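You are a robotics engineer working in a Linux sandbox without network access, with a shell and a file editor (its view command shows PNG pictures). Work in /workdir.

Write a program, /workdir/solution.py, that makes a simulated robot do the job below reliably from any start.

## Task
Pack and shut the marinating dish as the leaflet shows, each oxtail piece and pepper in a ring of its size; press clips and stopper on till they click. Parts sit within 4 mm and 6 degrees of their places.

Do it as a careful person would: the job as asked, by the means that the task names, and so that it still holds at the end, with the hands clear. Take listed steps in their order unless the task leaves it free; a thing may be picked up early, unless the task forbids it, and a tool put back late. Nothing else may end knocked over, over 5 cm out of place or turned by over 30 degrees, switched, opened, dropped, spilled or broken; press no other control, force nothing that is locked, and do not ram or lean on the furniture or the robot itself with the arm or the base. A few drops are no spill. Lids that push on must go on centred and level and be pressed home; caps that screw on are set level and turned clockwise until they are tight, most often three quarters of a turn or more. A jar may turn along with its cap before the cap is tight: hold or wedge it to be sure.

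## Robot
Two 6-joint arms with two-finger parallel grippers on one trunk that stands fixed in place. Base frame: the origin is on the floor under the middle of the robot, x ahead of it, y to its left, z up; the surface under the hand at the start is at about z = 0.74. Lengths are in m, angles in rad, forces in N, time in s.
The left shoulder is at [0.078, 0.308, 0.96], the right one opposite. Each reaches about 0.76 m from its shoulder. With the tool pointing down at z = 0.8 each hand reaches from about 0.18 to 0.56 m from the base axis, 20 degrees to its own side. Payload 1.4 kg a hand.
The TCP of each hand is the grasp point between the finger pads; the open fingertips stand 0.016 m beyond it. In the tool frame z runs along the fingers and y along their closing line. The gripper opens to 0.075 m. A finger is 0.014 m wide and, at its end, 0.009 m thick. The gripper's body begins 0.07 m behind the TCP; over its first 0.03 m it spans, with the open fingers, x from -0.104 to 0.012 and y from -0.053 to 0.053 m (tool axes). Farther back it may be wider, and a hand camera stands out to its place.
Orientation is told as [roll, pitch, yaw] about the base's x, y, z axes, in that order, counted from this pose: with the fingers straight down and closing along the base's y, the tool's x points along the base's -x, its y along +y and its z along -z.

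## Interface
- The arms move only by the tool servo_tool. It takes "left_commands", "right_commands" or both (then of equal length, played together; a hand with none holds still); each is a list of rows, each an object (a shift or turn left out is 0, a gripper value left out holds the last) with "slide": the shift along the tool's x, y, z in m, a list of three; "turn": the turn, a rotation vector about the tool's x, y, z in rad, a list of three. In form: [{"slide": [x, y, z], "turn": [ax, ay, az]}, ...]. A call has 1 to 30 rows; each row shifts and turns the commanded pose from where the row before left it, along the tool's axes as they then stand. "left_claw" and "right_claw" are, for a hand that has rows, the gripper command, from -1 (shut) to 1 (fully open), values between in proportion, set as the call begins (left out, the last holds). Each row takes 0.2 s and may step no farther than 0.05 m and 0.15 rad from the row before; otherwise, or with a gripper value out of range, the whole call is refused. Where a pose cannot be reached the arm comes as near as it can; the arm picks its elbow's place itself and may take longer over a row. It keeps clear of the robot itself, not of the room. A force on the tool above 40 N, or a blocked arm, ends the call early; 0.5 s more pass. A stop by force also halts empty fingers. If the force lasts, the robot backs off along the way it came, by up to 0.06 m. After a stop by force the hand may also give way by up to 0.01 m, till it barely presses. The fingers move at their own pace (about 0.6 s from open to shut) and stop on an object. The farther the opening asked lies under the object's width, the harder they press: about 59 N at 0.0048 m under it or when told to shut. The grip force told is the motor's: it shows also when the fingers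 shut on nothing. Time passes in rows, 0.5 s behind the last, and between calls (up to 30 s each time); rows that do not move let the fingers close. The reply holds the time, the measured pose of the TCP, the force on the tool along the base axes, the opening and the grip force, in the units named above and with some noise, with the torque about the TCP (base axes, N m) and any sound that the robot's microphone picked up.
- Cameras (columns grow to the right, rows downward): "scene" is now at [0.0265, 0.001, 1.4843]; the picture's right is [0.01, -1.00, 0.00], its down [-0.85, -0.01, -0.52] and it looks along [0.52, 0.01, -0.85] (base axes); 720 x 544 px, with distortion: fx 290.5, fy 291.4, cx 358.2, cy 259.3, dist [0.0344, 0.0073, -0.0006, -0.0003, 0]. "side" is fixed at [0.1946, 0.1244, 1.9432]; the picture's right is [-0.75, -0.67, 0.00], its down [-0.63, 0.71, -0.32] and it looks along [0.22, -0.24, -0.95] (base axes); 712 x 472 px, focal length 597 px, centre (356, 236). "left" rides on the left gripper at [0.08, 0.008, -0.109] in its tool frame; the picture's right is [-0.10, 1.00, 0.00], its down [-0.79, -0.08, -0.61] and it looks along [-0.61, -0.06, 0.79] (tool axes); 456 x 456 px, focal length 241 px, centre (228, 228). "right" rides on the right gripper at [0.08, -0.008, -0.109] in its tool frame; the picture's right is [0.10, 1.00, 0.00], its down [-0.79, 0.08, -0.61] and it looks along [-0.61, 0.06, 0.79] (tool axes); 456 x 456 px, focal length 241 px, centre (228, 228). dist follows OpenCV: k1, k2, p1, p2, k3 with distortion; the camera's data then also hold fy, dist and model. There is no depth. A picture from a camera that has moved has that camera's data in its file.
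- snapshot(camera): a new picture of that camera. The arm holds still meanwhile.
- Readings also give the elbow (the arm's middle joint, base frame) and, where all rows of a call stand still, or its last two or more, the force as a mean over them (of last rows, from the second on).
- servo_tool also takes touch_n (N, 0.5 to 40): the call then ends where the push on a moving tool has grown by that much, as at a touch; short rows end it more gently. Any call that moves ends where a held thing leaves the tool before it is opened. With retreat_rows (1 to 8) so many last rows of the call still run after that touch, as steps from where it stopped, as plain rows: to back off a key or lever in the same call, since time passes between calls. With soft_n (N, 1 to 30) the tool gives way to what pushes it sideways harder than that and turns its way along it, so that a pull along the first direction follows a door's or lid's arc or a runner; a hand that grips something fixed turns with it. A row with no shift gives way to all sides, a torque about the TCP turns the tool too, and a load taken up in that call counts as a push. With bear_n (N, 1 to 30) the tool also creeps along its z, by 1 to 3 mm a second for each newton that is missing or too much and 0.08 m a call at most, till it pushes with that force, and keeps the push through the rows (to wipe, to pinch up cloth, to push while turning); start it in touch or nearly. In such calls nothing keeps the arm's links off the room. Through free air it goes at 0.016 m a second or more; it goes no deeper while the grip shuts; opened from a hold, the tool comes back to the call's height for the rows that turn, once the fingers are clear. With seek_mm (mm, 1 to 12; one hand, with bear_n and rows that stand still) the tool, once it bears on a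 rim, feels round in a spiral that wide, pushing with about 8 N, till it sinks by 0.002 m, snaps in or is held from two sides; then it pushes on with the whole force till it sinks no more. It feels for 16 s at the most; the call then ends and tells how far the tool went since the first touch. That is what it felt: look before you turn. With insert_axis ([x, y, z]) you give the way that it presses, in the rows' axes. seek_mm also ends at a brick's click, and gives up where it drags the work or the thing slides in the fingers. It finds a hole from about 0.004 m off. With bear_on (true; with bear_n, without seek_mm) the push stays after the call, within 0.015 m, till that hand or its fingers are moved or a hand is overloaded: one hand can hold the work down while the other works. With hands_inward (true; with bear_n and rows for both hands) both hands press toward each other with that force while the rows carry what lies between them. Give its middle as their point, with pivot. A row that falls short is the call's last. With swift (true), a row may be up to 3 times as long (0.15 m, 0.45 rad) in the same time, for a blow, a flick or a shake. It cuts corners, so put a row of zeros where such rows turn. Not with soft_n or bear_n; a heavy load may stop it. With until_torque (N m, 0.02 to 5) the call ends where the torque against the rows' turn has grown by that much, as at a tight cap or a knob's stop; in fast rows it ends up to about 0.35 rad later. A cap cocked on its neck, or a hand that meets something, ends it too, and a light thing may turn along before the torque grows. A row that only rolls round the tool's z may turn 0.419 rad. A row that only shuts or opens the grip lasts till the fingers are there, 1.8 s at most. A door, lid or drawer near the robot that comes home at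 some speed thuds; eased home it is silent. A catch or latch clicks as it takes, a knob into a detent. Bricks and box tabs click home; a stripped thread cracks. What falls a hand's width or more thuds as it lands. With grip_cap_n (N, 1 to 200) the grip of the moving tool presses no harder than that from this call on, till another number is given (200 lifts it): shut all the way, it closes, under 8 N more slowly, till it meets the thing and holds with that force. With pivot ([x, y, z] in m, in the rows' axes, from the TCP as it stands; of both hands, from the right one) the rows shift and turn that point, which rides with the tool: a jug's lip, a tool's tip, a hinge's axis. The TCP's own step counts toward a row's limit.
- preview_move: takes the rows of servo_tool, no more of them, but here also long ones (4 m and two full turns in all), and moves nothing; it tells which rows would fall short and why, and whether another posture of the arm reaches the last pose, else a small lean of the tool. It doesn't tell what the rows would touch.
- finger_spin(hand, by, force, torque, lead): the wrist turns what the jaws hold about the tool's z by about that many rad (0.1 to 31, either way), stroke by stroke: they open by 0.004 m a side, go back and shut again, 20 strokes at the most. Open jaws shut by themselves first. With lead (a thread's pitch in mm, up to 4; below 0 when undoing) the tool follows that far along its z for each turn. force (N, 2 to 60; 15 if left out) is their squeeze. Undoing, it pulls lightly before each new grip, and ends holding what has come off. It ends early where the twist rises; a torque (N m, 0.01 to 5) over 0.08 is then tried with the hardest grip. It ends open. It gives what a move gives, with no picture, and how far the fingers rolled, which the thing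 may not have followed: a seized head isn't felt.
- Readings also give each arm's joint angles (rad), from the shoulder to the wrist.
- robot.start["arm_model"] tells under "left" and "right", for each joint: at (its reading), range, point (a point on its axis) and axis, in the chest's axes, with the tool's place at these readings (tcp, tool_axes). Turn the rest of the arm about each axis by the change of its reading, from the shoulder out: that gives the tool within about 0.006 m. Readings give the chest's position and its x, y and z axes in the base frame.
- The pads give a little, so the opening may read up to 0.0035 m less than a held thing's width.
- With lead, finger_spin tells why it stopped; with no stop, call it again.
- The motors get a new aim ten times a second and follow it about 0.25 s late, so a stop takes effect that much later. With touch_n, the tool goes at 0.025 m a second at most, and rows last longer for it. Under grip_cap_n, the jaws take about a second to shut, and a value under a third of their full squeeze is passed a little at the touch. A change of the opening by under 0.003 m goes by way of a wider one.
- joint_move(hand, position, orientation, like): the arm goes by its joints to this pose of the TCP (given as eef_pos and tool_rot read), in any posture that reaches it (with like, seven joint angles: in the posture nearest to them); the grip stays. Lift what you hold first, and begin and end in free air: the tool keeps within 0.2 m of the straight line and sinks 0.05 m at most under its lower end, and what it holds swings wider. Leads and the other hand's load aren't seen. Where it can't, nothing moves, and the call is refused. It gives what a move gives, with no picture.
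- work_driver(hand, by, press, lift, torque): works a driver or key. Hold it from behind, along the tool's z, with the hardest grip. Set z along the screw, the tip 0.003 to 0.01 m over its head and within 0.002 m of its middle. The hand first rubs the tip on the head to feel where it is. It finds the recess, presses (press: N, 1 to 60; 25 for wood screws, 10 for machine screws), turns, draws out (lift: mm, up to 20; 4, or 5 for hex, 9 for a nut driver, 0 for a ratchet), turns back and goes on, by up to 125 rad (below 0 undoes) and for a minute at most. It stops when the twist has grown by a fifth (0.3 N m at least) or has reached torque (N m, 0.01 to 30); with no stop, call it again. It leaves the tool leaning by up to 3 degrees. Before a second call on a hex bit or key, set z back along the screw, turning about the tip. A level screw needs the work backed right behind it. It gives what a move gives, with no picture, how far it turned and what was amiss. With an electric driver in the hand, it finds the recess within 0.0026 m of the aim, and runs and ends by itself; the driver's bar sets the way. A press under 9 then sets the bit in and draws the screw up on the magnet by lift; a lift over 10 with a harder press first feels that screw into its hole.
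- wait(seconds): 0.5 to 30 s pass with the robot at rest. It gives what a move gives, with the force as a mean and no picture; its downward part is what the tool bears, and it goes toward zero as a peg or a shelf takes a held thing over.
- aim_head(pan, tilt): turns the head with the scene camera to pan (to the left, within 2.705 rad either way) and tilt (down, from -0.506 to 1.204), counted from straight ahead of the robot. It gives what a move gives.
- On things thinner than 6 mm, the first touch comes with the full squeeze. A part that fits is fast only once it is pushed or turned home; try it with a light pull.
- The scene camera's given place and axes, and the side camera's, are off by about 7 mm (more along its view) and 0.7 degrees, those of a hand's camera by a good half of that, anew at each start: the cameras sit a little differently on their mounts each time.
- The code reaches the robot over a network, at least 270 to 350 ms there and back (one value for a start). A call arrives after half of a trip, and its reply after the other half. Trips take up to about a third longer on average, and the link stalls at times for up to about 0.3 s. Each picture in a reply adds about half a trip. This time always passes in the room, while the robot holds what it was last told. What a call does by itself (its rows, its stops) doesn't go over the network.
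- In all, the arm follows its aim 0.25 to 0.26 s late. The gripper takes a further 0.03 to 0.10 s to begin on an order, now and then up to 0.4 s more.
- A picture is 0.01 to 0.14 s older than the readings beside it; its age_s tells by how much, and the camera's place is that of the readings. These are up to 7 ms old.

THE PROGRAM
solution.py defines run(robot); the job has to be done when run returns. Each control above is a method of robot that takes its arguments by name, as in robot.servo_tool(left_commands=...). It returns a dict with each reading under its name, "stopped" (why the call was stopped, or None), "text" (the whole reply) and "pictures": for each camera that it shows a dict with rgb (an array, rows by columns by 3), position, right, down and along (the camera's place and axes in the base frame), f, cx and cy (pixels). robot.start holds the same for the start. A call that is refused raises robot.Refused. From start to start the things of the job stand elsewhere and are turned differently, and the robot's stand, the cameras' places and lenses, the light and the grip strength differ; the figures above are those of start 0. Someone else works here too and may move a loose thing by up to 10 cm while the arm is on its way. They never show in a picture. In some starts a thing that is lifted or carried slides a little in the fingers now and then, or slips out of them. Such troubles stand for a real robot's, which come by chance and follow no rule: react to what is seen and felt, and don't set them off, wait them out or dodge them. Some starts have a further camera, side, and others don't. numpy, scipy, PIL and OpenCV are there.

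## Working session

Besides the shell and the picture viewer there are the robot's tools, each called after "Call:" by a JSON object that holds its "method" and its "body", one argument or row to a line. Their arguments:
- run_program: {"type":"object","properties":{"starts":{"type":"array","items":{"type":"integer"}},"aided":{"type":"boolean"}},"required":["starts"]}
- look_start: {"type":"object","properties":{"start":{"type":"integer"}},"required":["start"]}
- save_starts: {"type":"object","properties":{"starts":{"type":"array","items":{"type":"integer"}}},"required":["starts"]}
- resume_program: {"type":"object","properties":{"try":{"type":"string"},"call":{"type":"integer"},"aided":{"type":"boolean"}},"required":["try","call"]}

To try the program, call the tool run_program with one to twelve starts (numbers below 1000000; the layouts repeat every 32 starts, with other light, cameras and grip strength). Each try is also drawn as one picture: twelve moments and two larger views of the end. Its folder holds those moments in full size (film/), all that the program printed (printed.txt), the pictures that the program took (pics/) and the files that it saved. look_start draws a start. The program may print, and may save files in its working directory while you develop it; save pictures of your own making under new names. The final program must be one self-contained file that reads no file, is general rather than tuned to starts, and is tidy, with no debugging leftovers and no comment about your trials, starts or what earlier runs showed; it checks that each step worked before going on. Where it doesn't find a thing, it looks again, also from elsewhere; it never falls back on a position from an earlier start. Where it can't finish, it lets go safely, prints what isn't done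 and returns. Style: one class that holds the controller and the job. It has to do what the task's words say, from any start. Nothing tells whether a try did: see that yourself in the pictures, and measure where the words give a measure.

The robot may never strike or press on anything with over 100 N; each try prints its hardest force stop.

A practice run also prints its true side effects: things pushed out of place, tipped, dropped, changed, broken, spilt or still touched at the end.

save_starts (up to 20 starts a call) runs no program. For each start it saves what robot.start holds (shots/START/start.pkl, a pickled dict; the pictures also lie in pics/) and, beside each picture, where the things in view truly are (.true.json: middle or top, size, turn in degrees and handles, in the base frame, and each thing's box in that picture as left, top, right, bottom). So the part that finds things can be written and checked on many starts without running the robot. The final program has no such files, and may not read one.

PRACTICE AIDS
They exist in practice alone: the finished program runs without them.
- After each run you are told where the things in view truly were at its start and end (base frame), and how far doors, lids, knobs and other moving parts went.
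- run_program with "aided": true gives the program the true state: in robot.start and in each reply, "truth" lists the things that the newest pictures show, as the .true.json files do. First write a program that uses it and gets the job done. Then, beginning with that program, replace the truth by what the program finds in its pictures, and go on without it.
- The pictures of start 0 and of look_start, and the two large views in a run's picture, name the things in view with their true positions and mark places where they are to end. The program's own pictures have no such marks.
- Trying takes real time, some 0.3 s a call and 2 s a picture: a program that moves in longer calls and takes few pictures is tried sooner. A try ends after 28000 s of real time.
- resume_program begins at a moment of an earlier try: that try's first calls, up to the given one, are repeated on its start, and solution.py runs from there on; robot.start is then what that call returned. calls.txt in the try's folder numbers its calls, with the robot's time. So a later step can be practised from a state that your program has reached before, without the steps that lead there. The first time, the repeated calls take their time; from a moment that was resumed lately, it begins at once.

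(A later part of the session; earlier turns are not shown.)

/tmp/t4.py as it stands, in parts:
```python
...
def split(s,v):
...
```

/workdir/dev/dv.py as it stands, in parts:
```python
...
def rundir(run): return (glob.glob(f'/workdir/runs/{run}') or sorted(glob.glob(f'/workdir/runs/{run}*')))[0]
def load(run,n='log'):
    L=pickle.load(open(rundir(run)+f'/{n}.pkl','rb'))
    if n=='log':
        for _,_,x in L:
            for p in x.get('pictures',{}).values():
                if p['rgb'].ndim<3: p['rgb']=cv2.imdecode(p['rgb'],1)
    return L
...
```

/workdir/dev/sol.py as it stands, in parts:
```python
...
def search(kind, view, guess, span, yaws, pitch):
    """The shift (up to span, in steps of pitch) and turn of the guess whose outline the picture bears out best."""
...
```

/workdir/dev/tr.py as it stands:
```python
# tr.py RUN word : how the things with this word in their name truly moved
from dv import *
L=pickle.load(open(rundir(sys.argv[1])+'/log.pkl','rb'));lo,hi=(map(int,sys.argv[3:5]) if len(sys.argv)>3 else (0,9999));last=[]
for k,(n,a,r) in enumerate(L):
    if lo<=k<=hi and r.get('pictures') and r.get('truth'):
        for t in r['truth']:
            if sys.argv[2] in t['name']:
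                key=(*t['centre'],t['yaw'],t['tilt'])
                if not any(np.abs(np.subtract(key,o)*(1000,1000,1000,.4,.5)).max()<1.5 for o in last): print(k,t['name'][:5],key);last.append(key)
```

Call:
{"method": "run_program", "body": {
  "starts": [80,82,83,84,85,87],
  "aided": true
}}

```text
start 80: the program ran to its end; ended at 1288 s after 501 calls; force stops 0; side effects: none; picture: runs/037_start80/film.png
truly, at the start (base frame, m): marinating dish middle [0.318, -0.092, 0.77], turned -86.0 degrees; marinating rack middle [0.581, 0.262, 0.761], turned 96.0 degrees; large curried oxtail piece middle [0.364, 0.281, 0.761], turned -79.0 degrees; large curried oxtail piece middle [0.353, 0.206, 0.761], turned -12.0 degrees; large curried oxtail piece middle [0.275, 0.143, 0.761], turned 55.0 degrees; large curried oxtail piece middle [0.298, 0.292, 0.761], turned 122.0 degrees; small curried oxtail piece middle [0.52, 0.05, 0.757], turned -87.0 degrees; small curried oxtail piece middle [0.341, 0.132, 0.761], turned -12.0 degrees; scotch bonnet pepper middle [0.506, -0.095, 0.756], turned -21.0 degrees; scotch bonnet pepper middle [0.462, -0.229, 0.756], turned 0.0 degrees; marinating lid middle [0.408, -0.402, 0.757], turned -178.0 degrees; lid clip middle [0.45, -0.106, 0.751], turned -143.0 degrees; lid clip middle [0.456, 0.028, 0.751], turned -48.0 degrees; lid clip middle [0.54, 0.108, 0.751], turned -75.0 degrees; lid clip middle [0.484, -0.153, 0.751], turned 88.0 degrees; vent stopper middle [0.382, -0.286, 0.752], turned -154.0 degrees
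truly, at the end (base frame, m): marinating dish middle [0.318, -0.092, 0.77], turned -86.0 degrees; marinating rack middle [0.319, -0.094, 0.767], turned 94.0 degrees; large curried oxtail piece middle [0.353, -0.015, 0.77], turned 113.0 degrees; large curried oxtail piece middle [0.275, -0.02, 0.77], turned 83.0 degrees; large curried oxtail piece middle [0.362, -0.168, 0.77], turned -126.0 degrees; large curried oxtail piece middle [0.284, -0.172, 0.77], turned -67.0 degrees; small curried oxtail piece middle [0.364, -0.09, 0.77], turned -72.0 degrees; small curried oxtail piece middle [0.276, -0.096, 0.77], turned 54.0 degrees; scotch bonnet pepper middle [0.322, -0.13, 0.769], turned -177.0 degrees; scotch bonnet pepper middle [0.317, -0.056, 0.769], turned -163.0 degrees; marinating lid middle [0.319, -0.092, 0.81], turned 94.0 degrees; lid clip middle [0.271, 0.044, 0.799], turned -86.0 degrees; lid clip middle [0.366, -0.228, 0.799], turned -86.0 degrees; lid clip middle [0.29, -0.234, 0.799], turned -86.0 degrees; lid clip middle [0.347, 0.049, 0.799], turned -86.0 degrees; vent stopper middle [0.319, -0.092, 0.828], turned -122.0 degrees
Setback: the clip is not where it was seen
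The dish is packed and shut.

start 82: the program ran to its end; ended at 1688 s after 648 calls; force stops 0; side effects: none; picture: runs/037_start82/film.png
truly, at the start (base frame, m): marinating dish middle [0.396, -0.206, 0.77], turned -94.0 degrees; marinating rack middle [0.614, 0.192, 0.761], turned 102.0 degrees; large curried oxtail piece middle [0.482, -0.006, 0.757], turned -95.0 degrees; large curried oxtail piece middle [0.398, 0.135, 0.761], turned 32.0 degrees; large curried oxtail piece middle [0.344, 0.023, 0.761], turned 64.0 degrees; large curried oxtail piece middle [0.336, 0.308, 0.757], turned 40.0 degrees; small curried oxtail piece middle [0.473, 0.281, 0.757], turned -10.0 degrees; small curried oxtail piece middle [0.412, 0.022, 0.761], turned -3.0 degrees; scotch bonnet pepper middle [0.572, -0.13, 0.756], turned -28.0 degrees; scotch bonnet pepper middle [0.567, -0.029, 0.756], turned 23.0 degrees; marinating lid middle [0.46, -0.49, 0.757], turned -1.0 degrees; lid clip middle [0.593, -0.264, 0.751], turned 161.0 degrees; lid clip middle [0.524, -0.188, 0.751], turned -179.0 degrees; lid clip middle [0.532, -0.303, 0.751], turned 134.0 degrees; lid clip middle [0.522, -0.36, 0.751], turned -20.0 degrees; vent stopper middle [0.522, -0.081, 0.752], turned -102.0 degrees
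truly, at the end (base frame, m): marinating dish middle [0.397, -0.206, 0.77], turned -94.0 degrees; marinating rack middle [0.398, -0.206, 0.767], turned 86.0 degrees; large curried oxtail piece middle [0.354, -0.281, 0.77], turned 134.0 degrees; large curried oxtail piece middle [0.44, -0.132, 0.77], turned -150.0 degrees; large curried oxtail piece middle [0.43, -0.284, 0.77], turned 37.0 degrees; large curried oxtail piece middle [0.362, -0.128, 0.77], turned -121.0 degrees; small curried oxtail piece middle [0.354, -0.204, 0.77], turned -114.0 degrees; small curried oxtail piece middle [0.442, -0.209, 0.77], turned 36.0 degrees; scotch bonnet pepper middle [0.396, -0.242, 0.769], turned 160.0 degrees; scotch bonnet pepper middle [0.398, -0.169, 0.769], turned 56.0 degrees; marinating lid middle [0.397, -0.207, 0.81], turned -94.0 degrees; lid clip middle [0.444, -0.07, 0.799], turned -94.0 degrees; lid clip middle [0.426, -0.347, 0.799], turned 87.0 degrees; lid clip middle [0.35, -0.343, 0.799], turned 86.0 degrees; lid clip middle [0.368, -0.065, 0.799], turned 87.0 degrees; vent stopper middle [0.397, -0.207, 0.828], turned -95.0 degrees
Setback: the rack was moved while the left hand looked at it
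The dish is packed and shut.

start 83: the program ran to its end; ended at 1452 s after 579 calls; force stops 0; side effects: none; picture: runs/037_start83/film.png
truly, at the start (base frame, m): marinating dish middle [0.313, -0.17, 0.77], turned -92.0 degrees; marinating rack middle [0.596, 0.209, 0.761], turned -168.0 degrees; large curried oxtail piece middle [0.274, 0.334, 0.757], turned 116.0 degrees; large curried oxtail piece middle [0.389, 0.211, 0.761], turned -176.0 degrees; large curried oxtail piece middle [0.276, 0.069, 0.761], turned 51.0 degrees; large curried oxtail piece middle [0.309, 0.216, 0.761], turned 118.0 degrees; small curried oxtail piece middle [0.289, 0.145, 0.761], turned -83.0 degrees; small curried oxtail piece middle [0.342, 0.053, 0.761], turned -16.0 degrees; scotch bonnet pepper middle [0.433, -0.064, 0.756], turned 179.0 degrees; scotch bonnet pepper middle [0.477, -0.003, 0.756], turned -41.0 degrees; marinating lid middle [0.436, -0.478, 0.757], turned -2.0 degrees; lid clip middle [0.491, -0.072, 0.751], turned -147.0 degrees; lid clip middle [0.505, -0.173, 0.751], turned 62.0 degrees; lid clip middle [0.473, -0.254, 0.751], turned -20.0 degrees; lid clip middle [0.516, -0.292, 0.751], turned -170.0 degrees; vent stopper middle [0.549, -0.024, 0.752], turned 151.0 degrees
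truly, at the end (base frame, m): marinating dish middle [0.313, -0.17, 0.77], turned -92.0 degrees; marinating rack middle [0.314, -0.17, 0.767], turned -91.0 degrees; large curried oxtail piece middle [0.354, -0.095, 0.77], turned -69.0 degrees; large curried oxtail piece middle [0.278, -0.092, 0.77], turned -125.0 degrees; large curried oxtail piece middle [0.274, -0.245, 0.77], turned 128.0 degrees; large curried oxtail piece middle [0.349, -0.248, 0.77], turned -73.0 degrees; small curried oxtail piece middle [0.27, -0.169, 0.77], turned 117.0 degrees; small curried oxtail piece middle [0.357, -0.17, 0.77], turned 32.0 degrees; scotch bonnet pepper middle [0.314, -0.132, 0.769], turned -79.0 degrees; scotch bonnet pepper middle [0.313, -0.205, 0.769], turned -105.0 degrees; marinating lid middle [0.314, -0.171, 0.81], turned -92.0 degrees; lid clip middle [0.279, -0.03, 0.799], turned -91.0 degrees; lid clip middle [0.347, -0.31, 0.799], turned -92.0 degrees; lid clip middle [0.271, -0.308, 0.799], turned -92.0 degrees; lid clip middle [0.355, -0.032, 0.799], turned -92.0 degrees; vent stopper middle [0.314, -0.171, 0.828], turned -8.0 degrees
Setback: the rack does not go in
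The dish is packed and shut.

start 84: the program ran to its end; ended at 1325 s after 526 calls; force stops 0; side effects: none; picture: runs/037_start84/film.png
truly, at the start (base frame, m): marinating dish middle [0.366, -0.103, 0.77], turned -94.0 degrees; marinating rack middle [0.583, 0.25, 0.761], turned -95.0 degrees; large curried oxtail piece middle [0.354, 0.275, 0.761], turned -70.0 degrees; large curried oxtail piece middle [0.354, 0.2, 0.761], turned -3.0 degrees; large curried oxtail piece middle [0.286, 0.125, 0.761], turned 64.0 degrees; large curried oxtail piece middle [0.268, 0.408, 0.757], turned 136.0 degrees; small curried oxtail piece middle [0.448, 0.301, 0.757], turned -106.0 degrees; small curried oxtail piece middle [0.354, 0.124, 0.761], turned -3.0 degrees; scotch bonnet pepper middle [0.508, -0.186, 0.756], turned -3.0 degrees; scotch bonnet pepper middle [0.55, 0.012, 0.756], turned 109.0 degrees; marinating lid middle [0.388, -0.389, 0.757], turned -1.0 degrees; lid clip middle [0.508, -0.086, 0.751], turned -86.0 degrees; lid clip middle [0.494, 0.011, 0.751], turned -16.0 degrees; lid clip middle [0.232, -0.036, 0.751], turned -151.0 degrees; lid clip middle [0.497, -0.256, 0.751], turned -53.0 degrees; vent stopper middle [0.552, -0.127, 0.752], turned 101.0 degrees
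truly, at the end (base frame, m): marinating dish middle [0.366, -0.103, 0.77], turned -94.0 degrees; marinating rack middle [0.367, -0.103, 0.767], turned -93.0 degrees; large curried oxtail piece middle [0.334, -0.025, 0.77], turned -136.0 degrees; large curried oxtail piece middle [0.398, -0.182, 0.77], turned 79.0 degrees; large curried oxtail piece middle [0.323, -0.177, 0.77], turned 143.0 degrees; large curried oxtail piece middle [0.408, -0.03, 0.77], turned -62.0 degrees; small curried oxtail piece middle [0.323, -0.1, 0.77], turned -107.0 degrees; small curried oxtail piece middle [0.412, -0.105, 0.77], turned -63.0 degrees; scotch bonnet pepper middle [0.365, -0.141, 0.769], turned 25.0 degrees; scotch bonnet pepper middle [0.371, -0.066, 0.769], turned -57.0 degrees; marinating lid middle [0.366, -0.103, 0.81], turned -94.0 degrees; lid clip middle [0.319, -0.239, 0.799], turned -93.0 degrees; lid clip middle [0.337, 0.038, 0.799], turned 86.0 degrees; lid clip middle [0.413, 0.033, 0.799], turned -94.0 degrees; lid clip middle [0.395, -0.244, 0.799], turned -94.0 degrees; vent stopper middle [0.366, -0.103, 0.828], turned -55.0 degrees
Setback: the clip is not where it was seen
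The dish is packed and shut.

start 85: the program ran to its end; ended at 1395 s after 553 calls; force stops 0; side effects: none; picture: runs/037_start85/film.png
truly, at the start (base frame, m): marinating dish middle [0.295, -0.1, 0.77], turned -90.0 degrees; marinating rack middle [0.449, 0.2, 0.761], turned -90.0 degrees; large curried oxtail piece middle [0.31, 0.413, 0.757], turned 121.0 degrees; large curried oxtail piece middle [0.312, 0.192, 0.761], turned -2.0 degrees; large curried oxtail piece middle [0.245, 0.117, 0.761], turned 65.0 degrees; large curried oxtail piece middle [0.328, 0.333, 0.757], turned 93.0 degrees; small curried oxtail piece middle [0.291, 0.266, 0.761], turned -90.0 degrees; small curried oxtail piece middle [0.313, 0.117, 0.761], turned -2.0 degrees; scotch bonnet pepper middle [0.436, 0.047, 0.756], turned -80.0 degrees; scotch bonnet pepper middle [0.5, 0.044, 0.756], turned 54.0 degrees; marinating lid middle [0.319, -0.456, 0.757], turned 113.0 degrees; lid clip middle [0.497, -0.28, 0.751], turned 31.0 degrees; lid clip middle [0.437, -0.082, 0.751], turned 106.0 degrees; lid clip middle [0.468, -0.215, 0.751], turned 97.0 degrees; lid clip middle [0.472, -0.161, 0.751], turned 32.0 degrees; vent stopper middle [0.423, -0.005, 0.752], turned 155.0 degrees
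truly, at the end (base frame, m): marinating dish middle [0.295, -0.101, 0.77], turned -90.0 degrees; marinating rack middle [0.296, -0.101, 0.767], turned -90.0 degrees; large curried oxtail piece middle [0.333, -0.026, 0.77], turned -71.0 degrees; large curried oxtail piece middle [0.256, -0.176, 0.77], turned 169.0 degrees; large curried oxtail piece middle [0.333, -0.179, 0.77], turned -148.0 degrees; large curried oxtail piece middle [0.256, -0.026, 0.77], turned 154.0 degrees; small curried oxtail piece middle [0.252, -0.099, 0.77], turned -18.0 degrees; small curried oxtail piece middle [0.339, -0.101, 0.77], turned 13.0 degrees; scotch bonnet pepper middle [0.296, -0.136, 0.769], turned -133.0 degrees; scotch bonnet pepper middle [0.297, -0.064, 0.769], turned 18.0 degrees; marinating lid middle [0.295, -0.1, 0.81], turned -90.0 degrees; lid clip middle [0.334, 0.038, 0.799], turned 90.0 degrees; lid clip middle [0.256, -0.239, 0.799], turned 90.0 degrees; lid clip middle [0.332, -0.24, 0.799], turned -90.0 degrees; lid clip middle [0.258, 0.039, 0.799], turned 90.0 degrees; vent stopper middle [0.295, -0.1, 0.828], turned -55.0 degrees
The dish is packed and shut.

start 87: the program ran to its end; ended at 1556 s after 594 calls; force stops 0; side effects: none; picture: runs/037_start87/film.png
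truly, at the start (base frame, m): marinating dish middle [0.379, -0.091, 0.77], turned -93.0 degrees; marinating rack middle [0.613, 0.271, 0.761], turned -13.0 degrees; large curried oxtail piece middle [0.532, 0.119, 0.757], turned -71.0 degrees; large curried oxtail piece middle [0.404, 0.2, 0.761], turned -3.0 degrees; large curried oxtail piece middle [0.336, 0.125, 0.761], turned 64.0 degrees; large curried oxtail piece middle [0.416, 0.38, 0.757], turned 140.0 degrees; small curried oxtail piece middle [0.274, 0.235, 0.757], turned 138.0 degrees; small curried oxtail piece middle [0.404, 0.124, 0.761], turned -3.0 degrees; scotch bonnet pepper middle [0.532, 0.047, 0.756], turned -89.0 degrees; scotch bonnet pepper middle [0.597, -0.004, 0.756], turned -47.0 degrees; marinating lid middle [0.453, -0.414, 0.757], turned 179.0 degrees; lid clip middle [0.525, -0.099, 0.751], turned -20.0 degrees; lid clip middle [0.578, -0.074, 0.751], turned -72.0 degrees; lid clip middle [0.529, -0.251, 0.751], turned -116.0 degrees; lid clip middle [0.604, -0.12, 0.751], turned -67.0 degrees; vent stopper middle [0.532, -0.029, 0.752], turned 9.0 degrees
truly, at the end (base frame, m): marinating dish middle [0.38, -0.091, 0.77], turned -93.0 degrees; marinating rack middle [0.379, -0.091, 0.767], turned -93.0 degrees; large curried oxtail piece middle [0.337, -0.166, 0.77], turned 120.0 degrees; large curried oxtail piece middle [0.345, -0.015, 0.77], turned -103.0 degrees; large curried oxtail piece middle [0.415, -0.168, 0.77], turned 33.0 degrees; large curried oxtail piece middle [0.421, -0.018, 0.77], turned -63.0 degrees; small curried oxtail piece middle [0.337, -0.088, 0.77], turned 141.0 degrees; small curried oxtail piece middle [0.424, -0.095, 0.77], turned -80.0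 degrees; scotch bonnet pepper middle [0.381, -0.054, 0.769], turned -144.0 degrees; scotch bonnet pepper middle [0.379, -0.128, 0.769], turned 4.0 degrees; marinating lid middle [0.38, -0.091, 0.81], turned 87.0 degrees; lid clip middle [0.425, 0.046, 0.799], turned 87.0 degrees; lid clip middle [0.41, -0.232, 0.799], turned 87.0 degrees; lid clip middle [0.349, 0.05, 0.799], turned -93.0 degrees; lid clip middle [0.334, -0.228, 0.799], turned 86.0 degrees; vent stopper middle [0.38, -0.091, 0.828], turned -107.0 degrees
The dish is packed and shut.
```

```bash
cd /workdir; for r in runs/037_* runs/035_start7*; do grep INSPECTED $r/notes.txt | tail -1 | cut -d' ' -f7- | cut -c1-200; done; N=$(grep -n "SETBACK" runs/037_start83/notes.txt | head -1| cut -d: -f1); sed -n "1,$((N+60))p" runs/037_start83/notes.txt | grep "PLAN\|aim\|touch\|push\|SETBACK\|CONFIRM\|hold\|locate dish" | cut -c1-170 | head -60
```

```text
[-0.8 0.0 -0.1] rack[2.1 0.9 0.0] la1.5/2.8 la1.2/1.2 la0.9/2.9 la2.4/2.1 sm1.4/2.4 sm1.4/2.1 sc0.5/2.6 sc2.1/1.5
[1.1 0.3 -0.1] rack[-0.1 1.0 0.0] la2.0/1.8 la1.5/0.9 la0.8/0.6 la3.4/2.4 sm1.1/1.4 sm0.1/1.1 sc0.5/1.5 sc2.7/1.9
[0.5 -0.6 -179.8] rack[-0.0 1.0 1.0] la0.8/0.5 la1.5/0.8 la0.8/1.7 la2.1/1.0 sm0.2/1.1 sm1.3/1.5 sc2.1/2.0 sc1.1/1.6
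[-0.3 -0.3 0.3] rack[-0.1 1.0 0.0] la0.6/0.8 la1.7/0.8 la1.2/0.9 la2.2/1.2 sm0.1/0.9 sm1.5/2.4 sc1.2/1.9 sc1.8/2.7
[0.1 -0.4 0.0] rack[0.0 1.0 0.0] la1.4/1.0 la2.2/1.4 la2.2/2.0 la2.2/1.4 sm2.0/2.2 sm1.0/0.0 sc1.4/1.0 sc1.4/2.2
[0.3 0.4 0.6] rack[0.1 -1.0 -0.0] la1.1/1.5 la1.9/2.1 la2.2/1.4 la0.9/1.3 sm2.1/1.2 sm2.0/1.7 sc1.1/1.4 sc2.2/1.4
[-0.0 -0.1 -179.9] rack[0.1 -1.0 0.0] la1.5/2.4 la2.1/2.8 la0.7/0.8 la1.2/0.3 sm1.3/0.9 sm0.1/0.9 sc1.8/1.0 sc0.5/0.5
[-0.6 0.6 0.4] rack[1.0 -1.0 0.0] la2.0/1.4 la2.2/1.0 la1.4/2.0 la0.0/1.4 sm3.6/2.2 sm1.0/1.0 sc2.0/3.2 sc2.0/1.4
[0.8 0.8 179.8] rack[-1.0 -1.0 -1.0] la2.7/2.3 la0.7/1.8 la1.4/3.9 la2.1/1.4 sm1.1/2.2 sm1.8/1.8 sc0.3/1.2 sc2.0/1.7
[0.6 0.2 0.1] rack[-1.0 0.1 0.0] la1.4/1.3 la0.8/1.0 la1.2/1.8 la2.2/2.2 sm0.6/0.5 sm0.6/1.6 sc1.1/2.0 sc0.8/0.3
21 64s PLAN rack [589.6 219.2 740.0] left seat [309.4 -160.8 746.0] cost 2.8 w10 face 180 tilt 23 spin 0   cpu 0.1
24 77s    locate dish  sup 0.99 c0.91 seen 1.00 h0 moved [-4.8 1.2 3.3 -0.2 1.1 -0.1] err[-5.0 4.4 3.3 0.6]
34 102s    hold sup 0.64 c0.85 seen 0.56 h24 gap 11.2 moved [-0.3 0.3 0.1 0.2 0.4 0.1] err[-6.2 6.4 8.6 0.1]
34 102s   aim: tool off [-23.8 0.0 -69.9 0.1 0.2 -0.6] world [-0.1 4.9 73.6] TRUE[3.0 -0.9 65.0 1.0] tilt 1 EST[5.0 0.4 73.6]
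46 136s   touch 10 h -15.3 at [-0.5 0.2 -16.4] F[0.6 -0.4 -2.1] M[-0.2 0.0] lag[1.7 -4.6 7.2]
48 139s SETBACK the rack does not go in
58 171s   touch 8 h 1.3 at [-0.6 0.3 1.7] F[-1.0 0.2 -1.8] M[-0.2 0.0] lag[4.4 -2.0 5.8]
62 181s PLAN rack [590.9 219.1 740.0] left seat [308.0 -165.6 746.0] cost 4.0 w24 face 270 tilt -8 spin 180   cpu 0.2
65 194s    locate dish  sup 1.00 c0.92 seen 1.00 h0 moved [-0.0 -0.6 3.6 -0.3 1.0 0.0] err[-4.4 4.4 3.6 0.6]
76 228s    hold sup 0.92 c0.85 seen 0.88 h43 gap 25.1 moved [0.1 -0.2 -0.3 0.2 -0.3 0.0] err[-3.1 7.8 6.7 0.7]
76 228s   aim: tool off [6.4 -3.9 -74.5 -0.1 0.0 -0.1] world [-3.7 3.5 74.7] TRUE[0.2 -5.0 68.0 0.0] tilt 1 EST[-3.3 -3.8 74.7]
87 260s   touch 9 h -3.5 at [0.4 -0.4 0.3] F[-0.1 -0.8 -1.6] M[-0.1 0.0] lag[2.5 -4.6 4.0]
94 278s   touch 5 h 8.8 at [-0.6 0.3 9.8] F[0.7 -2.6 -1.5] M[0.8 0.0] lag[3.7 -5.4 6.3]
98 285s    locate dish  sup 0.99 c0.92 seen 1.00 h0 moved [-0.1 0.1 3.6 -0.2 1.1 0.0] err[-4.5 4.3 3.6 0.6]
98 285s  CONFIRM rack True TRUE[-0.0 1.0 0.0 1.0] tilt 0 EST[-0.6 0.1 0.0]
123 356s PLAN pepper [471.8 6.7 740.0] right seat [307.8 -201.4 753.0] cost 2.1 w31 face 315 tilt 0 spin 210   cpu 0.3
133 383s    hold sup 0.84 c0.83 seen 0.56 h0 gap 28.4 moved [-1.1 -0.5 -2.2 -0.0 -0.0 0.0] err[-5.3 6.2 -3.5 43.8]
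133 383s   aim: tool off [1.8 -1.3 -67.7 0.0 0.0 0.0] world [1.3 -1.7 67.7] TRUE[-2.8 0.7 71.0 -43.9] tilt 1 EST[-2.1 -0.2 67.5]
136 389s    hold sup 0.84 c0.80 seen 0.57 h0 gap 28.4 moved [-0.1 -0.1 0.0 0.0 0.0 -0.0] err[-5.2 4.4 -3.7 43.6]
136 389s   aim: tool off [-1.4 0.5 -17.2 0.0 -0.0 0.0] world [0.0 1.6 17.2] TRUE[1.7 0.5 21.0 -43.9] tilt 0 EST[1.4 -0.8 17.3]
143 411s   touch 7 h -3.6 at [-0.2 -0.7 -2.5] F[-0.5 -0.2 -0.1] M[0.2 0.0] lag[-0.2 1.3 -0.2]
144 411s    hold sup 0.79 c0.79 seen 0.58 h0 gap 28.4 moved [-0.1 -0.1 -0.1 0.0 0.0 0.0] err[-5.1 4.0 -2.6 43.7]
144 411s   aim: tool off [2.9 -0.5 -0.9 -0.0 0.0 0.0] world [-0.4 -3.0 1.0] TRUE[-0.1 1.5 0.0 -43.9] tilt 1 EST[-2.4 1.7 1.5]
148 421s    hold sup 0.84 c0.81 seen 0.57 h0 gap 28.4 moved [0.1 0.4 -0.2 -0.0 -0.0 -0.0] err[-5.9 1.5 1.4 43.7]
148 421s   aim: tool off [1.0 0.4 -1.0 0.0 0.0 0.0] world [-0.6 -0.9 1.0] TRUE[1.7 0.5 0.0 -43.9] tilt 1 EST[-0.5 1.0 1.7]
```

```bash
cd /workdir; sed -n '/^34 /,/^48 .*SETB/p' runs/037_start83/notes.txt | cut -c1-170;  sed -n '/^76 /,/^94 .*touch/p' runs/037_start83/notes.txt | cut -c1-170; grep "calibrated" runs/037_start83/notes.txt;  cat > /tmp/x.py <<'E'
from dv import *
L=pickle.load(open(rundir('037_start83')+'/log.pkl','rb'))
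for k in range(35,49):
    n,a,r=L[k];print(k,n,r['left_eef_pos'],r['left_contact_force'],r['left_torque'],r['left_finger_gap'])
E
cd dev; PYTHONPATH=.:$PYTHONPATH python /tmp/x.py
```

```text
34 102s    hold sup 0.64 c0.85 seen 0.56 h24 gap 11.2 moved [-0.3 0.3 0.1 0.2 0.4 0.1] err[-6.2 6.4 8.6 0.1]
34 102s   aim: tool off [-23.8 0.0 -69.9 0.1 0.2 -0.6] world [-0.1 4.9 73.6] TRUE[3.0 -0.9 65.0 1.0] tilt 1 EST[5.0 0.4 73.6]
35 105s   lower [78.0] at [-0.7 -0.2 77.3] F[-0.5 0.4 -0.8] M[0.0 0.0] lag[1.4 -4.2 5.2]
36 106s   lower [66.0] at [-0.2 -0.5 68.8] F[0.6 0.6 -0.3] M[0.4 0.3] lag[1.7 -3.9 2.3]
37 108s   lower [10.0] at [-0.4 -0.3 9.6] F[0.9 0.5 -1.1] M[0.5 0.1] lag[2.2 -3.6 2.7]
38 111s    home 1 at [0.3 0.2 -3.1] F[2.8 -5.1 -1.7] M[0.6 -0.2] lag[1.8 -3.8 5.7]
46 136s    home 2 at [-0.5 0.2 -2.1] F[0.6 -0.4 -2.1] M[-0.2 0.0] lag[1.7 -4.6 7.2]
46 136s   touch 10 h -15.3 at [-0.5 0.2 -16.4] F[0.6 -0.4 -2.1] M[-0.2 0.0] lag[1.7 -4.6 7.2]
47 137s   lower [38.0] at [-0.8 1.6 34.0] F[-3.6 5.8 -2.0] M[-0.3 -0.9] lag[1.5 -6.6 11.2]
48 139s   lower [24.0] at [0.9 -1.6 33.0] F[2.1 -7.1 -0.8] M[0.4 0.5] lag[0.7 -5.3 2.2]
48 139s SETBACK the rack does not go in
76 228s    hold sup 0.92 c0.85 seen 0.88 h43 gap 25.1 moved [0.1 -0.2 -0.3 0.2 -0.3 0.0] err[-3.1 7.8 6.7 0.7]
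76 228s   aim: tool off [6.4 -3.9 -74.5 -0.1 0.0 -0.1] world [-3.7 3.5 74.7] TRUE[0.2 -5.0 68.0 0.0] tilt 1 EST[-3.3 -3.8 74.7]
77 230s   lower [78.0] at [-1.9 -0.1 78.1] F[-1.1 2.4 -1.3] M[-0.4 0.1] lag[4.1 -3.2 2.8]
78 232s   lower [66.0] at [-0.4 0.7 65.7] F[-0.7 1.5 -0.9] M[-0.2 0.0] lag[4.6 -4.2 3.0]
82 245s    home 4 at [0.6 -0.7 2.8] F[-0.4 -1.4 -1.1] M[0.3 0.2] lag[2.3 -4.2 4.8]
87 260s    home 1 at [0.4 -0.4 2.8] F[-0.1 -0.8 -1.6] M[-0.1 0.0] lag[2.5 -4.6 4.0]
87 260s   touch 9 h -3.5 at [0.4 -0.4 0.3] F[-0.1 -0.8 -1.6] M[-0.1 0.0] lag[2.5 -4.6 4.0]
88 262s   lower [38.0] at [0.2 -0.8 40.4] F[0.6 -0.2 -0.2] M[0.3 -0.2] lag[2.1 -4.3 1.6]
89 264s   lower [24.0] at [-0.3 0.3 22.6] F[-0.1 2.1 -1.2] M[0.0 0.1] lag[2.7 -4.6 2.8]
90 266s   lower [13.0] at [-0.1 -0.1 12.6] F[-2.9 8.0 -0.2] M[-0.4 -0.5] lag[2.9 -4.6 3.1]
91 269s    home 1 at [-0.2 0.5 -3.2] F[-0.3 1.6 -1.8] M[-0.3 0.0] lag[3.1 -5.2 6.3]
94 278s    home 1 at [-0.6 0.3 0.0] F[0.7 -2.6 -1.5] M[0.8 0.0] lag[3.7 -5.4 6.3]
94 278s   touch 5 h 8.8 at [-0.6 0.3 9.8] F[0.7 -2.6 -1.5] M[0.8 0.0] lag[3.7 -5.4 6.3]
21 64s calibrated left [0.2 0.1 0.0 0.2 -0.2 0.4] [-5.9 6.9 1.6 0.0 -0.0 0.0] [3.5 3.2 -1.7 -0.1 0.1 -0.2]
123 356s calibrated right [0.1 0.2 0.6 2.5 -0.7 0.3] [6.9 3.7 -2.0 -0.5 -0.5 0.0] [-0.4 -2.2 1.5 0.2 -0.3 0.1]
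35 servo_tool [0.3104, -0.1711, 0.8613] [-0.5, 0.4, -0.8] [0.0, 0.0, 0.03] 0.0112
36 servo_tool [0.3109, -0.1715, 0.8528] [0.6, 0.6, -0.3] [0.04, 0.03, 0.05] 0.0112
37 servo_tool [0.3108, -0.1713, 0.8436] [0.9, 0.5, -1.1] [0.05, 0.01, 0.02] 0.0112
38 servo_tool [0.3124, -0.1703, 0.8389] [2.8, -5.1, -1.7] [0.06, -0.02, 0.0] 0.0112
39 servo_tool [0.3119, -0.1697, 0.8366] [3.6, -6.0, -1.6] [0.09, 0.03, 0.01] 0.0112
40 servo_tool [0.3127, -0.1702, 0.8363] [0.3, 0.0, -1.3] [0.02, -0.03, 0.01] 0.0112
41 servo_tool [0.3122, -0.1698, 0.8315] [-1.2, 0.8, -0.8] [0.01, -0.01, -0.01] 0.0112
42 servo_tool [0.3118, -0.17, 0.8273] [-0.7, 1.9, -1.5] [0.0, -0.03, 0.02] 0.0112
43 servo_tool [0.3122, -0.1704, 0.8251] [2.3, -2.6, -0.5] [0.02, 0.01, 0.01] 0.0112
44 servo_tool [0.313, -0.1689, 0.8187] [-0.9, 1.7, -1.1] [0.06, 0.0, 0.01] 0.0112
45 servo_tool [0.3128, -0.1702, 0.8203] [0.2, -0.1, -0.2] [-0.04, 0.03, -0.02] 0.0112
46 servo_tool [0.3116, -0.1704, 0.8176] [0.6, -0.4, -2.1] [-0.02, 0.0, -0.02] 0.0112
47 servo_tool [0.3122, -0.1685, 0.818] [-3.6, 5.8, -2.0] [-0.03, -0.09, 0.05] 0.0112
48 servo_tool [0.3139, -0.1717, 0.817] [2.1, -7.1, -0.8] [0.04, 0.05, 0.0] 0.0112
```

```bash
cd /workdir; grep -h "CONFIRM small\|INSPECTED\|sits" runs/035_start75/notes.txt | cut -d' ' -f1,4- | cut -c1-180 | tail -24; echo;  grep -h "CONFIRM large\|INSPECTED\|sits" runs/035_start77/notes.txt | cut -d' ' -f1,4- | cut -c1-180 | tail -18; cat > /tmp/x.py <<'E'
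import re,glob,numpy as np
E={}
for f in sorted(glob.glob('/workdir/runs/03[3-7]_*/notes.txt')):
    for l in open(f):
        m=re.search(r'CONFIRM (\w+).* True TRUE\[(\S+) (\S+) .*EST\[(\S+) (\S+) ',l)
        if m: E.setdefault(m[1],[]).append([float(x) for x in m.groups()[1:]])
for k,v in E.items():
    v=np.array(v);t=np.hypot(*v[:,:2].T);print(k,len(v),'true rms %.1f max %.1f'%(np.sqrt((t**2).mean()),t.max()),'est rms %.1f'%np.sqrt((v[:,2:]**2).sum(1).mean()),'err mean',(v[:,:2]-v[:,2:]).mean(0).round(2),'sd',(v[:,:2]-v[:,2:]).std(0).round(2))
E
python /tmp/x.py
```

```text
156  sits pepper True [1.7 0.4 -0.2 0.0 -0.0 0.0]
159 INSPECTED True est [-2.3 2.5 0.0] rack[3.0 -3.0 0.0] sc2.0/5.8
188  sits pepper True [-1.3 0.2 -0.1 -0.0 -0.0 -0.0]
190 INSPECTED True est [-2.2 2.5 -0.1] rack[2.0 -3.0 0.0] sc2.0/5.0 sc2.0/3.0
218  sits small oxtail True [0.3 0.8 0.0 -0.0 -0.0 -21.0]
218 CONFIRM small oxtail True TRUE[-0.7 0.4 0.0 1.5] tilt 0 EST[0.1 0.8 0.0]
221 INSPECTED True est [-2.0 2.3 0.1] rack[2.0 -3.0 0.0] sm1.0/2.8 sc2.0/5.0 sc2.0/3.0
246  sits small oxtail True [-0.1 -0.6 0.0 0.0 -0.0 2.0]
246 CONFIRM small oxtail True TRUE[-1.0 -0.5 0.0 7.7] tilt 0 EST[-0.1 -0.6 0.0]
248 INSPECTED True est [-2.0 2.2 0.0] rack[2.0 -3.0 0.0] sm2.2/1.4 sm1.0/2.8 sc2.0/5.0 sc2.0/3.0
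278  sits large oxtail True [0.1 -0.9 0.1 0.0 -0.0 -13.7]
281 INSPECTED True est [-1.8 2.0 0.1] rack[2.0 -3.0 0.0] la1.4/3.6 sm2.2/2.0 sm1.0/2.8 sc2.0/5.0 sc2.0/3.0
307  sits large oxtail True [-1.4 -0.3 0.0 0.0 -0.0 5.2]
309 INSPECTED True est [-2.3 2.6 0.1] rack[2.0 -3.0 0.0] la1.4/3.6 la1.4/3.6 sm2.2/2.0 sm1.0/2.8 sc2.0/5.0 sc2.0/3.0
343  sits large oxtail True [0.5 0.0 0.1 0.0 -0.0 3.7]
347 INSPECTED True est [-2.4 2.4 -0.1] rack[2.0 -3.0 0.0] la2.2/1.4 la1.4/3.6 la1.0/2.8 sm2.2/2.0 sm1.0/2.8 sc2.0/5.0 sc2.0/3.0
404  sits large oxtail True [1.0 -0.3 0.2 0.0 -0.0 2.3]
408  sits large oxtail True [1.0 -0.3 0.2 0.0 -0.0 0.1]
408 INSPECTED True est [-2.2 2.5 -0.0] rack[2.0 -3.0 0.0] la2.2/3.2 la2.2/1.4 la1.4/3.6 la1.4/3.6 sm2.8/1.0 sm1.0/2.8 sc2.0/5.0 sc2.0/3.0
432  sits large oxtail True [0.9 -0.5 0.2 0.0 -0.0 0.1]
432 INSPECTED True est [-2.3 1.8 0.0] rack[2.0 -2.0 0.0] la1.4/3.2 la1.4/1.4 la1.0/3.6 la1.0/3.6 sm2.2/1.0 sm0.0/2.8 sc2.0/4.5 sc2.0/2.0
456  sits large oxtail True [0.9 -0.3 0.2 0.0 -0.0 -0.1]
456 INSPECTED True est [-0.6 0.6 0.4] rack[1.0 -1.0 0.0] la2.0/1.4 la2.2/1.0 la1.4/2.0 la0.0/1.4 sm3.6/2.2 sm1.0/1.0 sc2.0/3.2 sc2.0/1.4
490  sits lid True [0.2 0.3 -1.5 0.1 -0.2 0.1]

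236  sits small oxtail True [-1.2 -0.5 0.1 0.0 -0.0 -1.9]
238 INSPECTED True est [0.8 1.0 179.7] rack[-0.0 0.0 0.0] sm1.6/1.6 sm1.3/1.3 sc0.4/0.4 sc2.0/2.0
263  sits large oxtail False [-1.0 2.4 0.1 0.0 -0.0 -1.2]
276  sits large oxtail True [-0.5 -0.5 0.1 0.0 -0.0 0.2]
276 CONFIRM large oxtail True TRUE[-0.1 0.2 0.0 12.4] tilt 0 EST[-0.4 -0.6 0.0]
278 INSPECTED True est [0.8 0.7 179.8] rack[-1.0 -1.0 0.0] la0.5/0.9 sm1.0/1.2 sm1.3/1.8 sc0.4/1.2 sc2.0/1.7
309  sits large oxtail True [-0.2 1.0 0.1 0.0 -0.0 3.1]
309 CONFIRM large oxtail True TRUE[0.2 0.5 0.0 6.5] tilt 0 EST[-0.2 1.0 0.0]
313  sits large oxtail True [-0.1 1.2 0.1 0.0 -0.0 -0.0]
313 INSPECTED True est [0.7 1.0 179.7] rack[-1.0 -1.0 0.0] la0.5/0.9 la0.7/1.4 sm1.0/1.2 sm1.3/1.8 sc0.4/1.2 sc2.0/1.7
339  sits large oxtail True [1.0 -0.9 0.1 0.0 -0.0 5.8]
339 CONFIRM large oxtail True TRUE[2.5 -2.1 0.0 1.1] tilt 0 EST[0.9 -1.0 0.0]
341 INSPECTED True est [0.9 0.6 179.8] rack[-1.0 -1.0 0.0] la0.5/0.9 la2.8/3.7 la0.7/1.4 sm1.0/1.2 sm1.3/1.8 sc0.4/1.2 sc2.0/1.7
362 CONFIRM large oxtail False 
388  sits large oxtail True [0.0 -2.1 0.1 0.0 -0.0 -5.4]
388 CONFIRM large oxtail True TRUE[-1.1 -2.5 0.0 -0.2] tilt 0 EST[0.1 -2.1 0.0]
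390 INSPECTED True est [0.8 0.8 179.8] rack[-1.0 -1.0 -1.0] la2.7/2.3 la0.7/1.8 la1.4/3.9 la2.1/1.4 sm1.1/2.2 sm1.8/1.8 sc0.3/1.2 sc2.0/1.7
419  sits lid True [0.1 0.5 -1.9 -0.3 -0.7 0.3]
rack 22 true rms 1.2 max 2.2 est rms 0.9 err mean [ 0.09 -0.24] sd [0.41 0.83]
pepper 44 true rms 1.7 max 3.2 est rms 1.2 err mean [ 0.12 -0.02] sd [0.5  0.59]
small 44 true rms 1.3 max 2.3 est rms 1.2 err mean [ 0.12 -0.08] sd [0.45 0.5 ]
large 88 true rms 1.6 max 3.3 est rms 1.2 err mean [ 0.12 -0.23] sd [0.64 0.61]
lid 27 true rms 1.0 max 1.4 est rms 1.0 err mean [-0.07  0.09] sd [0.55 0.79]
clip 87 true rms 1.6 max 3.9 est rms 0.0 err mean [0.06 0.37] sd [0.85 1.31]
stopper 21 true rms 0.8 max 1.4 est rms 0.0 err mean [-0.16 -0.04] sd [0.56 0.49]
```

```bash
cd /workdir; cat > /tmp/x.py <<'E'
import re,glob,numpy as np
E={};RD=[]
for f in sorted(glob.glob('/workdir/runs/03[3-7]_*/notes.txt')):
    C={}
    for l in open(f):
        m=re.match(r'(\d+) \d+s +locate (\w+).* err\[(\S+) (\S+) ',l)
        if m and 'NONE' not in l: C.setdefault(m[1],[]).append((m[2],np.array([float(m[3]),float(m[4])])))
    for k,v in C.items():
        n=[a for a,_ in v]
        if n[:2]==['dish','rack'] and len(n)>3:
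            RD.append(v[1][1]-v[0][1])
            for a,e in v[3:]: E.setdefault(('far',a),[]).append(e-v[2][1])
        elif n[0]=='rack' and len(n)==2 and n[1] in('pepper','small','large'): E.setdefault(('close',n[1]),[]).append(v[1][1]-v[0][1])
for k,v in sorted(E.items()):
    v=np.array(v);t=np.hypot(*v.T);print(k,len(v),'mean',v.mean(0).round(2),'sd',v.std(0).round(2),'95%% %.1f max %.1f'%(np.percentile(t,95),t.max()))
print('rack-dish',np.mean(RD,0),np.std(RD,0))
E
python /tmp/x.py; sed -n '/^106 .*CONFIRM/,/^156 .*CONFIRM/p' runs/035_start75/notes.txt | grep -v "hold\|survey" | cut -c1-160 | tail -28; cd dev; python tr.py 035_start75 rack 100 160;  python tr.py 035_start75 dish 0 160
```

```text
('close', 'large') 105 mean [0.21 0.09] sd [0.6  0.53] 95% 1.3 max 1.7
('close', 'pepper') 47 mean [-0.18  0.07] sd [0.51 0.51] 95% 1.1 max 1.3
('close', 'small') 58 mean [-0.02 -0.03] sd [0.44 0.51] 95% 1.1 max 1.4
('far', 'large') 205 mean [0.37 0.12] sd [0.83 0.74] 95% 2.1 max 3.0
('far', 'pepper') 334 mean [-0.17  0.21] sd [0.63 0.49] 95% 1.4 max 2.2
('far', 'small') 225 mean [0.66 0.1 ] sd [0.74 0.68] 95% 2.2 max 2.6
rack-dish [-0.24022346  0.01284916] [0.59593779 0.45255604]
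106 296s  CONFIRM rack True TRUE[-1.0 -1.0 0.0 0.0] tilt 0 EST[-0.9 0.1 0.0]
122 345s calibrated right [-0.0 -0.2 0.4 -2.9 -0.3 -0.8] [-15.7 -8.4 -0.2 -0.4 -0.3 -0.0] [-0.8 1.8 -3.9 0.2 0.4 0.1]
122 345s PLAN pepper [534.1 29.6 740.0] left seat [351.1 -72.5 753.0] cost 5.4 w31 face 150 tilt 16 spin 165   cpu 0.3
124 354s    locate pepper  sup 0.95 c0.79 seen 0.98 h0 moved [-2.1 1.4 0.2 -0.0 0.0 0.0] err[-2.8 -5.7 0.2 67.6]
125 357s   lower [36.0] at [0.3 0.3 34.1] F[-1.7 1.5 0.5] M[0.0 0.0] lag[-2.2 -0.6 -3.9]
127 361s   lower [13.0 0.0] at [-1.1 -0.6 -3.5] F[0.9 0.7 0.2] M[0.4 0.5] lag[-3.7 1.5 -3.9]
128 364s  take True gap 27.8
131 370s    locate rack  sup 0.86 c0.65 seen 0.68 h35 moved [1.0 0.1 2.0 0.3 0.4 -0.0] err[-4.9 -6.9 2.0 0.0]
131 370s   aim: tool off [-21.9 -2.4 -67.4 -0.0 -0.0 -0.0] world [3.5 0.1 70.9] TRUE[-1.6 3.7 73.0 -68.1] tilt 1 EST[-1.1 3.4 72.6]
133 376s   lower [52.0 17.0] at [-0.3 -0.9 18.5] F[-0.9 1.1 0.3] M[0.0 0.2] lag[-1.1 2.3 -5.4]
134 376s    locate rack  sup 0.77 c0.65 seen 0.64 h26 moved [0.3 -0.1 2.3 0.4 0.4 0.1] err[-4.8 -6.5 2.3 0.1]
134 376s   aim: tool off [-4.2 -0.6 -17.9 -0.0 -0.0 -0.0] world [-0.2 -1.0 18.3] TRUE[0.1 1.1 20.0 -67.1] tilt 1 EST[1.0 0.1 20.4]
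136 383s    home 2 at [0.0 -0.6 -0.3] F[-0.1 -0.7 0.3] M[0.1 0.3] lag[-1.5 1.1 0.5]
141 399s    home 2 at [-0.6 0.5 -0.4] F[-0.4 0.9 -0.1] M[0.0 0.0] lag[-2.7 -0.0 0.3]
141 399s   touch 7 h 3.7 at [-0.6 0.5 4.3] F[-0.4 0.9 -0.1] M[0.0 0.0] lag[-2.7 -0.0 0.3]
142 399s    locate rack  sup 0.71 c0.63 seen 0.64 h24 moved [-1.3 1.5 2.6 0.2 0.3 -0.0] err[-4.3 -6.8 2.6 0.1]
142 399s   aim: tool off [-3.1 0.7 -3.5 0.0 -0.0 0.0] world [1.0 1.9 4.3] TRUE[-3.3 2.2 6.0 -67.1] tilt 1 EST[-2.1 0.5 6.7]
146 412s    home 4 at [-0.4 -0.5 0.7] F[0.5 -1.9 0.0] M[0.4 0.4] lag[-3.3 0.6 -1.7]
147 412s    locate rack  sup 0.71 c0.65 seen 0.64 h26 moved [-1.0 2.7 2.3 0.3 0.3 -0.1] err[-6.0 -6.8 2.3 -0.0]
147 412s   aim: tool off [-3.5 -1.3 -4.4 0.0 -0.0 -0.0] world [2.4 0.6 5.1] TRUE[-3.3 2.2 7.0 -67.1] tilt 1 EST[-1.3 2.2 7.2]
151 425s    home 4 at [0.8 0.1 0.8] F[2.4 -3.2 -1.0] M[0.0 0.1] lag[-5.9 -2.1 -1.3]
152 425s    locate rack  sup 0.70 c0.63 seen 0.63 h26 moved [-0.7 0.6 2.6 0.3 0.4 -0.1] err[-5.6 -7.4 2.6 -0.1]
152 425s   aim: tool off [-3.0 -0.6 -4.0 0.0 -0.0 -0.0] world [1.7 0.9 4.7] TRUE[-3.3 2.2 7.0 -67.1] tilt 1 EST[-1.3 1.4 7.0]
156 433s    locate rack  sup 0.84 c0.64 seen 0.71 h33 moved [0.9 -1.6 2.4 0.2 0.5 0.2] err[-4.0 -6.6 2.4 0.0]
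156 433s    locate pepper  sup 0.74 c0.69 seen 0.98 h0 moved [1.7 0.4 -0.2 0.0 -0.0 0.0] err[-4.1 -5.9 2.0 68.3]
156 433s   sits pepper True [1.7 0.4 -0.2 0.0 -0.0 0.0]
156 433s  CONFIRM pepper True TRUE[2.3 0.6 0.0 -68.1] tilt 0 EST[1.7 0.4 0.0]
106 marin (0.356, -0.101, 0.767, -90.0, 0)
142 marin (0.354, -0.102, 0.767, -90.0, 0)
152 marin (0.352, -0.103, 0.767, -90.0, 0)
0 marin (0.355, -0.1, 0.77, -90.0, 0)
```

```bash
cd /workdir; cat > /tmp/x.py <<'E'
import re,glob,numpy as np
R=[]
for f in sorted(glob.glob('/workdir/runs/03[2-7]_*/notes.txt')):
    h=None;kind=None
    for l in open(f):
        if 'PLAN' in l: kind=l.split()[3]
        m=re.search(r'touch \d+ h (\S+)',l)
        if m: h=float(m[1]);continue
        if 'lower' in l or 'CONFIRM' in l: h=None
        m=re.search(r'aim:.*world \[(\S+) (\S+) .*TRUE\[(\S+) (\S+) (\S+) .*tilt (\d+) EST\[\S+ \S+ (\S+)\]',l)
        if m and h is not None and kind in('pepper','small','large'): R.append((kind,h,float(m[5]),float(m[7]),np.hypot(float(m[1]),float(m[2])),int(m[6]),f[14:25],l.split()[0]));h=None
print(len(R))
for r in sorted(R,key=lambda r:-r[1]):
    if r[1]>2.6 or r[2]>=4: print(r[0],'h',r[1],'true',r[2],'est',r[3],'miss %.1f'%r[4],'tilt',*r[5:])
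E
python /tmp/x.py
```

```text
211
small h 11.0 true 16.0 est 15.5 miss 1.0 tilt 1 032_start67 292
large h 10.1 true 10.0 est 10.1 miss 0.2 tilt 0 033_start86 303
large h 9.6 true 10.0 est 9.6 miss 0.6 tilt 1 032_start64 302
small h 9.6 true 10.0 est 14.1 miss 0.6 tilt 1 033_start88 186
large h 7.3 true 8.0 est 10.2 miss 1.8 tilt 0 033_start66 267
small h 6.7 true 8.0 est 12.2 miss 1.1 tilt 0 035_start73 188
large h 6.6 true 5.0 est 8.5 miss 0.5 tilt 1 035_start78 352
large h 6.5 true 6.0 est 7.0 miss 0.3 tilt 1 032_start64 397
large h 6.1 true 9.0 est 7.1 miss 1.5 tilt 1 035_start75 392
large h 5.9 true 5.0 est 6.8 miss 0.5 tilt 1 032_start66 281
large h 5.9 true 6.0 est 8.6 miss 1.0 tilt 0 037_start85 243
large h 5.4 true 4.0 est 2.5 miss 2.7 tilt 0 032_start64 402
large h 5.3 true 7.0 est 4.0 miss 1.4 tilt 1 034_start71 314
large h 5.0 true 5.0 est 2.7 miss 1.6 tilt 1 034_start65 312
large h 4.6 true 0.0 est 4.0 miss 1.4 tilt 2 033_start95 377
large h 3.9 true 5.0 est 3.1 miss 1.1 tilt 0 034_start71 369
large h 3.8 true 5.0 est 2.0 miss 2.5 tilt 0 033_start95 322
pepper h 3.7 true 6.0 est 6.7 miss 2.1 tilt 1 035_start75 142
pepper h 3.6 true 1.0 est 3.6 miss 1.0 tilt 1 035_start68 145
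large h 3.5 true 3.0 est 1.0 miss 0.8 tilt 2 037_start82 475
pepper h 3.1 true 7.0 est 7.2 miss 1.9 tilt 1 037_start87 95
large h 3.0 true 4.0 est 2.3 miss 0.9 tilt 1 033_start95 242
large h 2.9 true 7.0 est 3.9 miss 0.9 tilt 0 033_start70 308
large h 2.9 true 0.0 est 2.6 miss 1.1 tilt 2 035_start69 264
large h 2.9 true 3.0 est 1.2 miss 1.0 tilt 1 035_start77 384
small h 2.7 true 8.0 est 5.5 miss 1.7 tilt 0 033_start86 214
large h 2.5 true 4.0 est 1.6 miss 0.7 tilt 2 034_start79 326
large h 0.9 true 5.0 est 2.7 miss 0.6 tilt 2 035_start77 259
```

```bash
cd /workdir; sed -i 's/if r\[1\]>2.6 or r\[2\]>=4/if r[3]>3.5 and r[1]<5.5/' /tmp/x.py; python /tmp/x.py;  sed -n '/^89 /,/^110 /p' runs/037_start87/notes.txt | grep -v "hold\|survey\|home" | cut -c1-160 | head -16
```

```text
211
large h 5.3 true 7.0 est 4.0 miss 1.4 tilt 1 034_start71 314
large h 4.6 true 0.0 est 4.0 miss 1.4 tilt 2 033_start95 377
pepper h 3.7 true 6.0 est 6.7 miss 2.1 tilt 1 035_start75 142
pepper h 3.6 true 1.0 est 3.6 miss 1.0 tilt 1 035_start68 145
pepper h 3.1 true 7.0 est 7.2 miss 1.9 tilt 1 037_start87 95
large h 2.9 true 7.0 est 3.9 miss 0.9 tilt 0 033_start70 308
small h 2.7 true 8.0 est 5.5 miss 1.7 tilt 0 033_start86 214
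large h 2.4 true 3.0 est 3.7 miss 2.0 tilt 1 034_start72 345
large h 1.8 true 0.0 est 4.6 miss 0.7 tilt 1 037_start83 262
small h 1.3 true 1.0 est 4.6 miss 1.1 tilt 1 033_start88 193
small h 1.0 true 1.0 est 4.4 miss 1.5 tilt 1 034_start88 193
large h 0.9 true 1.0 est 3.6 miss 1.4 tilt 0 033_start66 276
large h 0.9 true 0.0 est 3.6 miss 1.7 tilt 1 037_start85 316
large h 0.5 true 0.0 est 5.3 miss 1.0 tilt 0 035_start73 260
small h 0.4 true 1.0 est 4.0 miss 4.4 tilt 3 032_start67 337
large h 0.4 true 3.0 est 5.7 miss 1.5 tilt 1 034_start88 258
small h 0.4 true 0.0 est 5.5 miss 0.5 tilt 0 037_start87 177
small h 0.1 true 1.0 est 3.7 miss 1.7 tilt 1 035_start69 165
large h 0.1 true 1.0 est 4.8 miss 1.1 tilt 1 035_start73 365
small h -0.5 true 1.0 est 4.2 miss 0.4 tilt 1 035_start75 214
small h -0.9 true 0.0 est 4.7 miss 0.9 tilt 0 035_start73 198
small h -0.9 true 1.0 est 5.6 miss 0.8 tilt 1 035_start73 228
small h -1.8 true 2.0 est 4.1 miss 2.7 tilt 1 034_start79 222
pepper h -2.1 true 1.0 est 3.7 miss 1.2 tilt 0 035_start69 105
```

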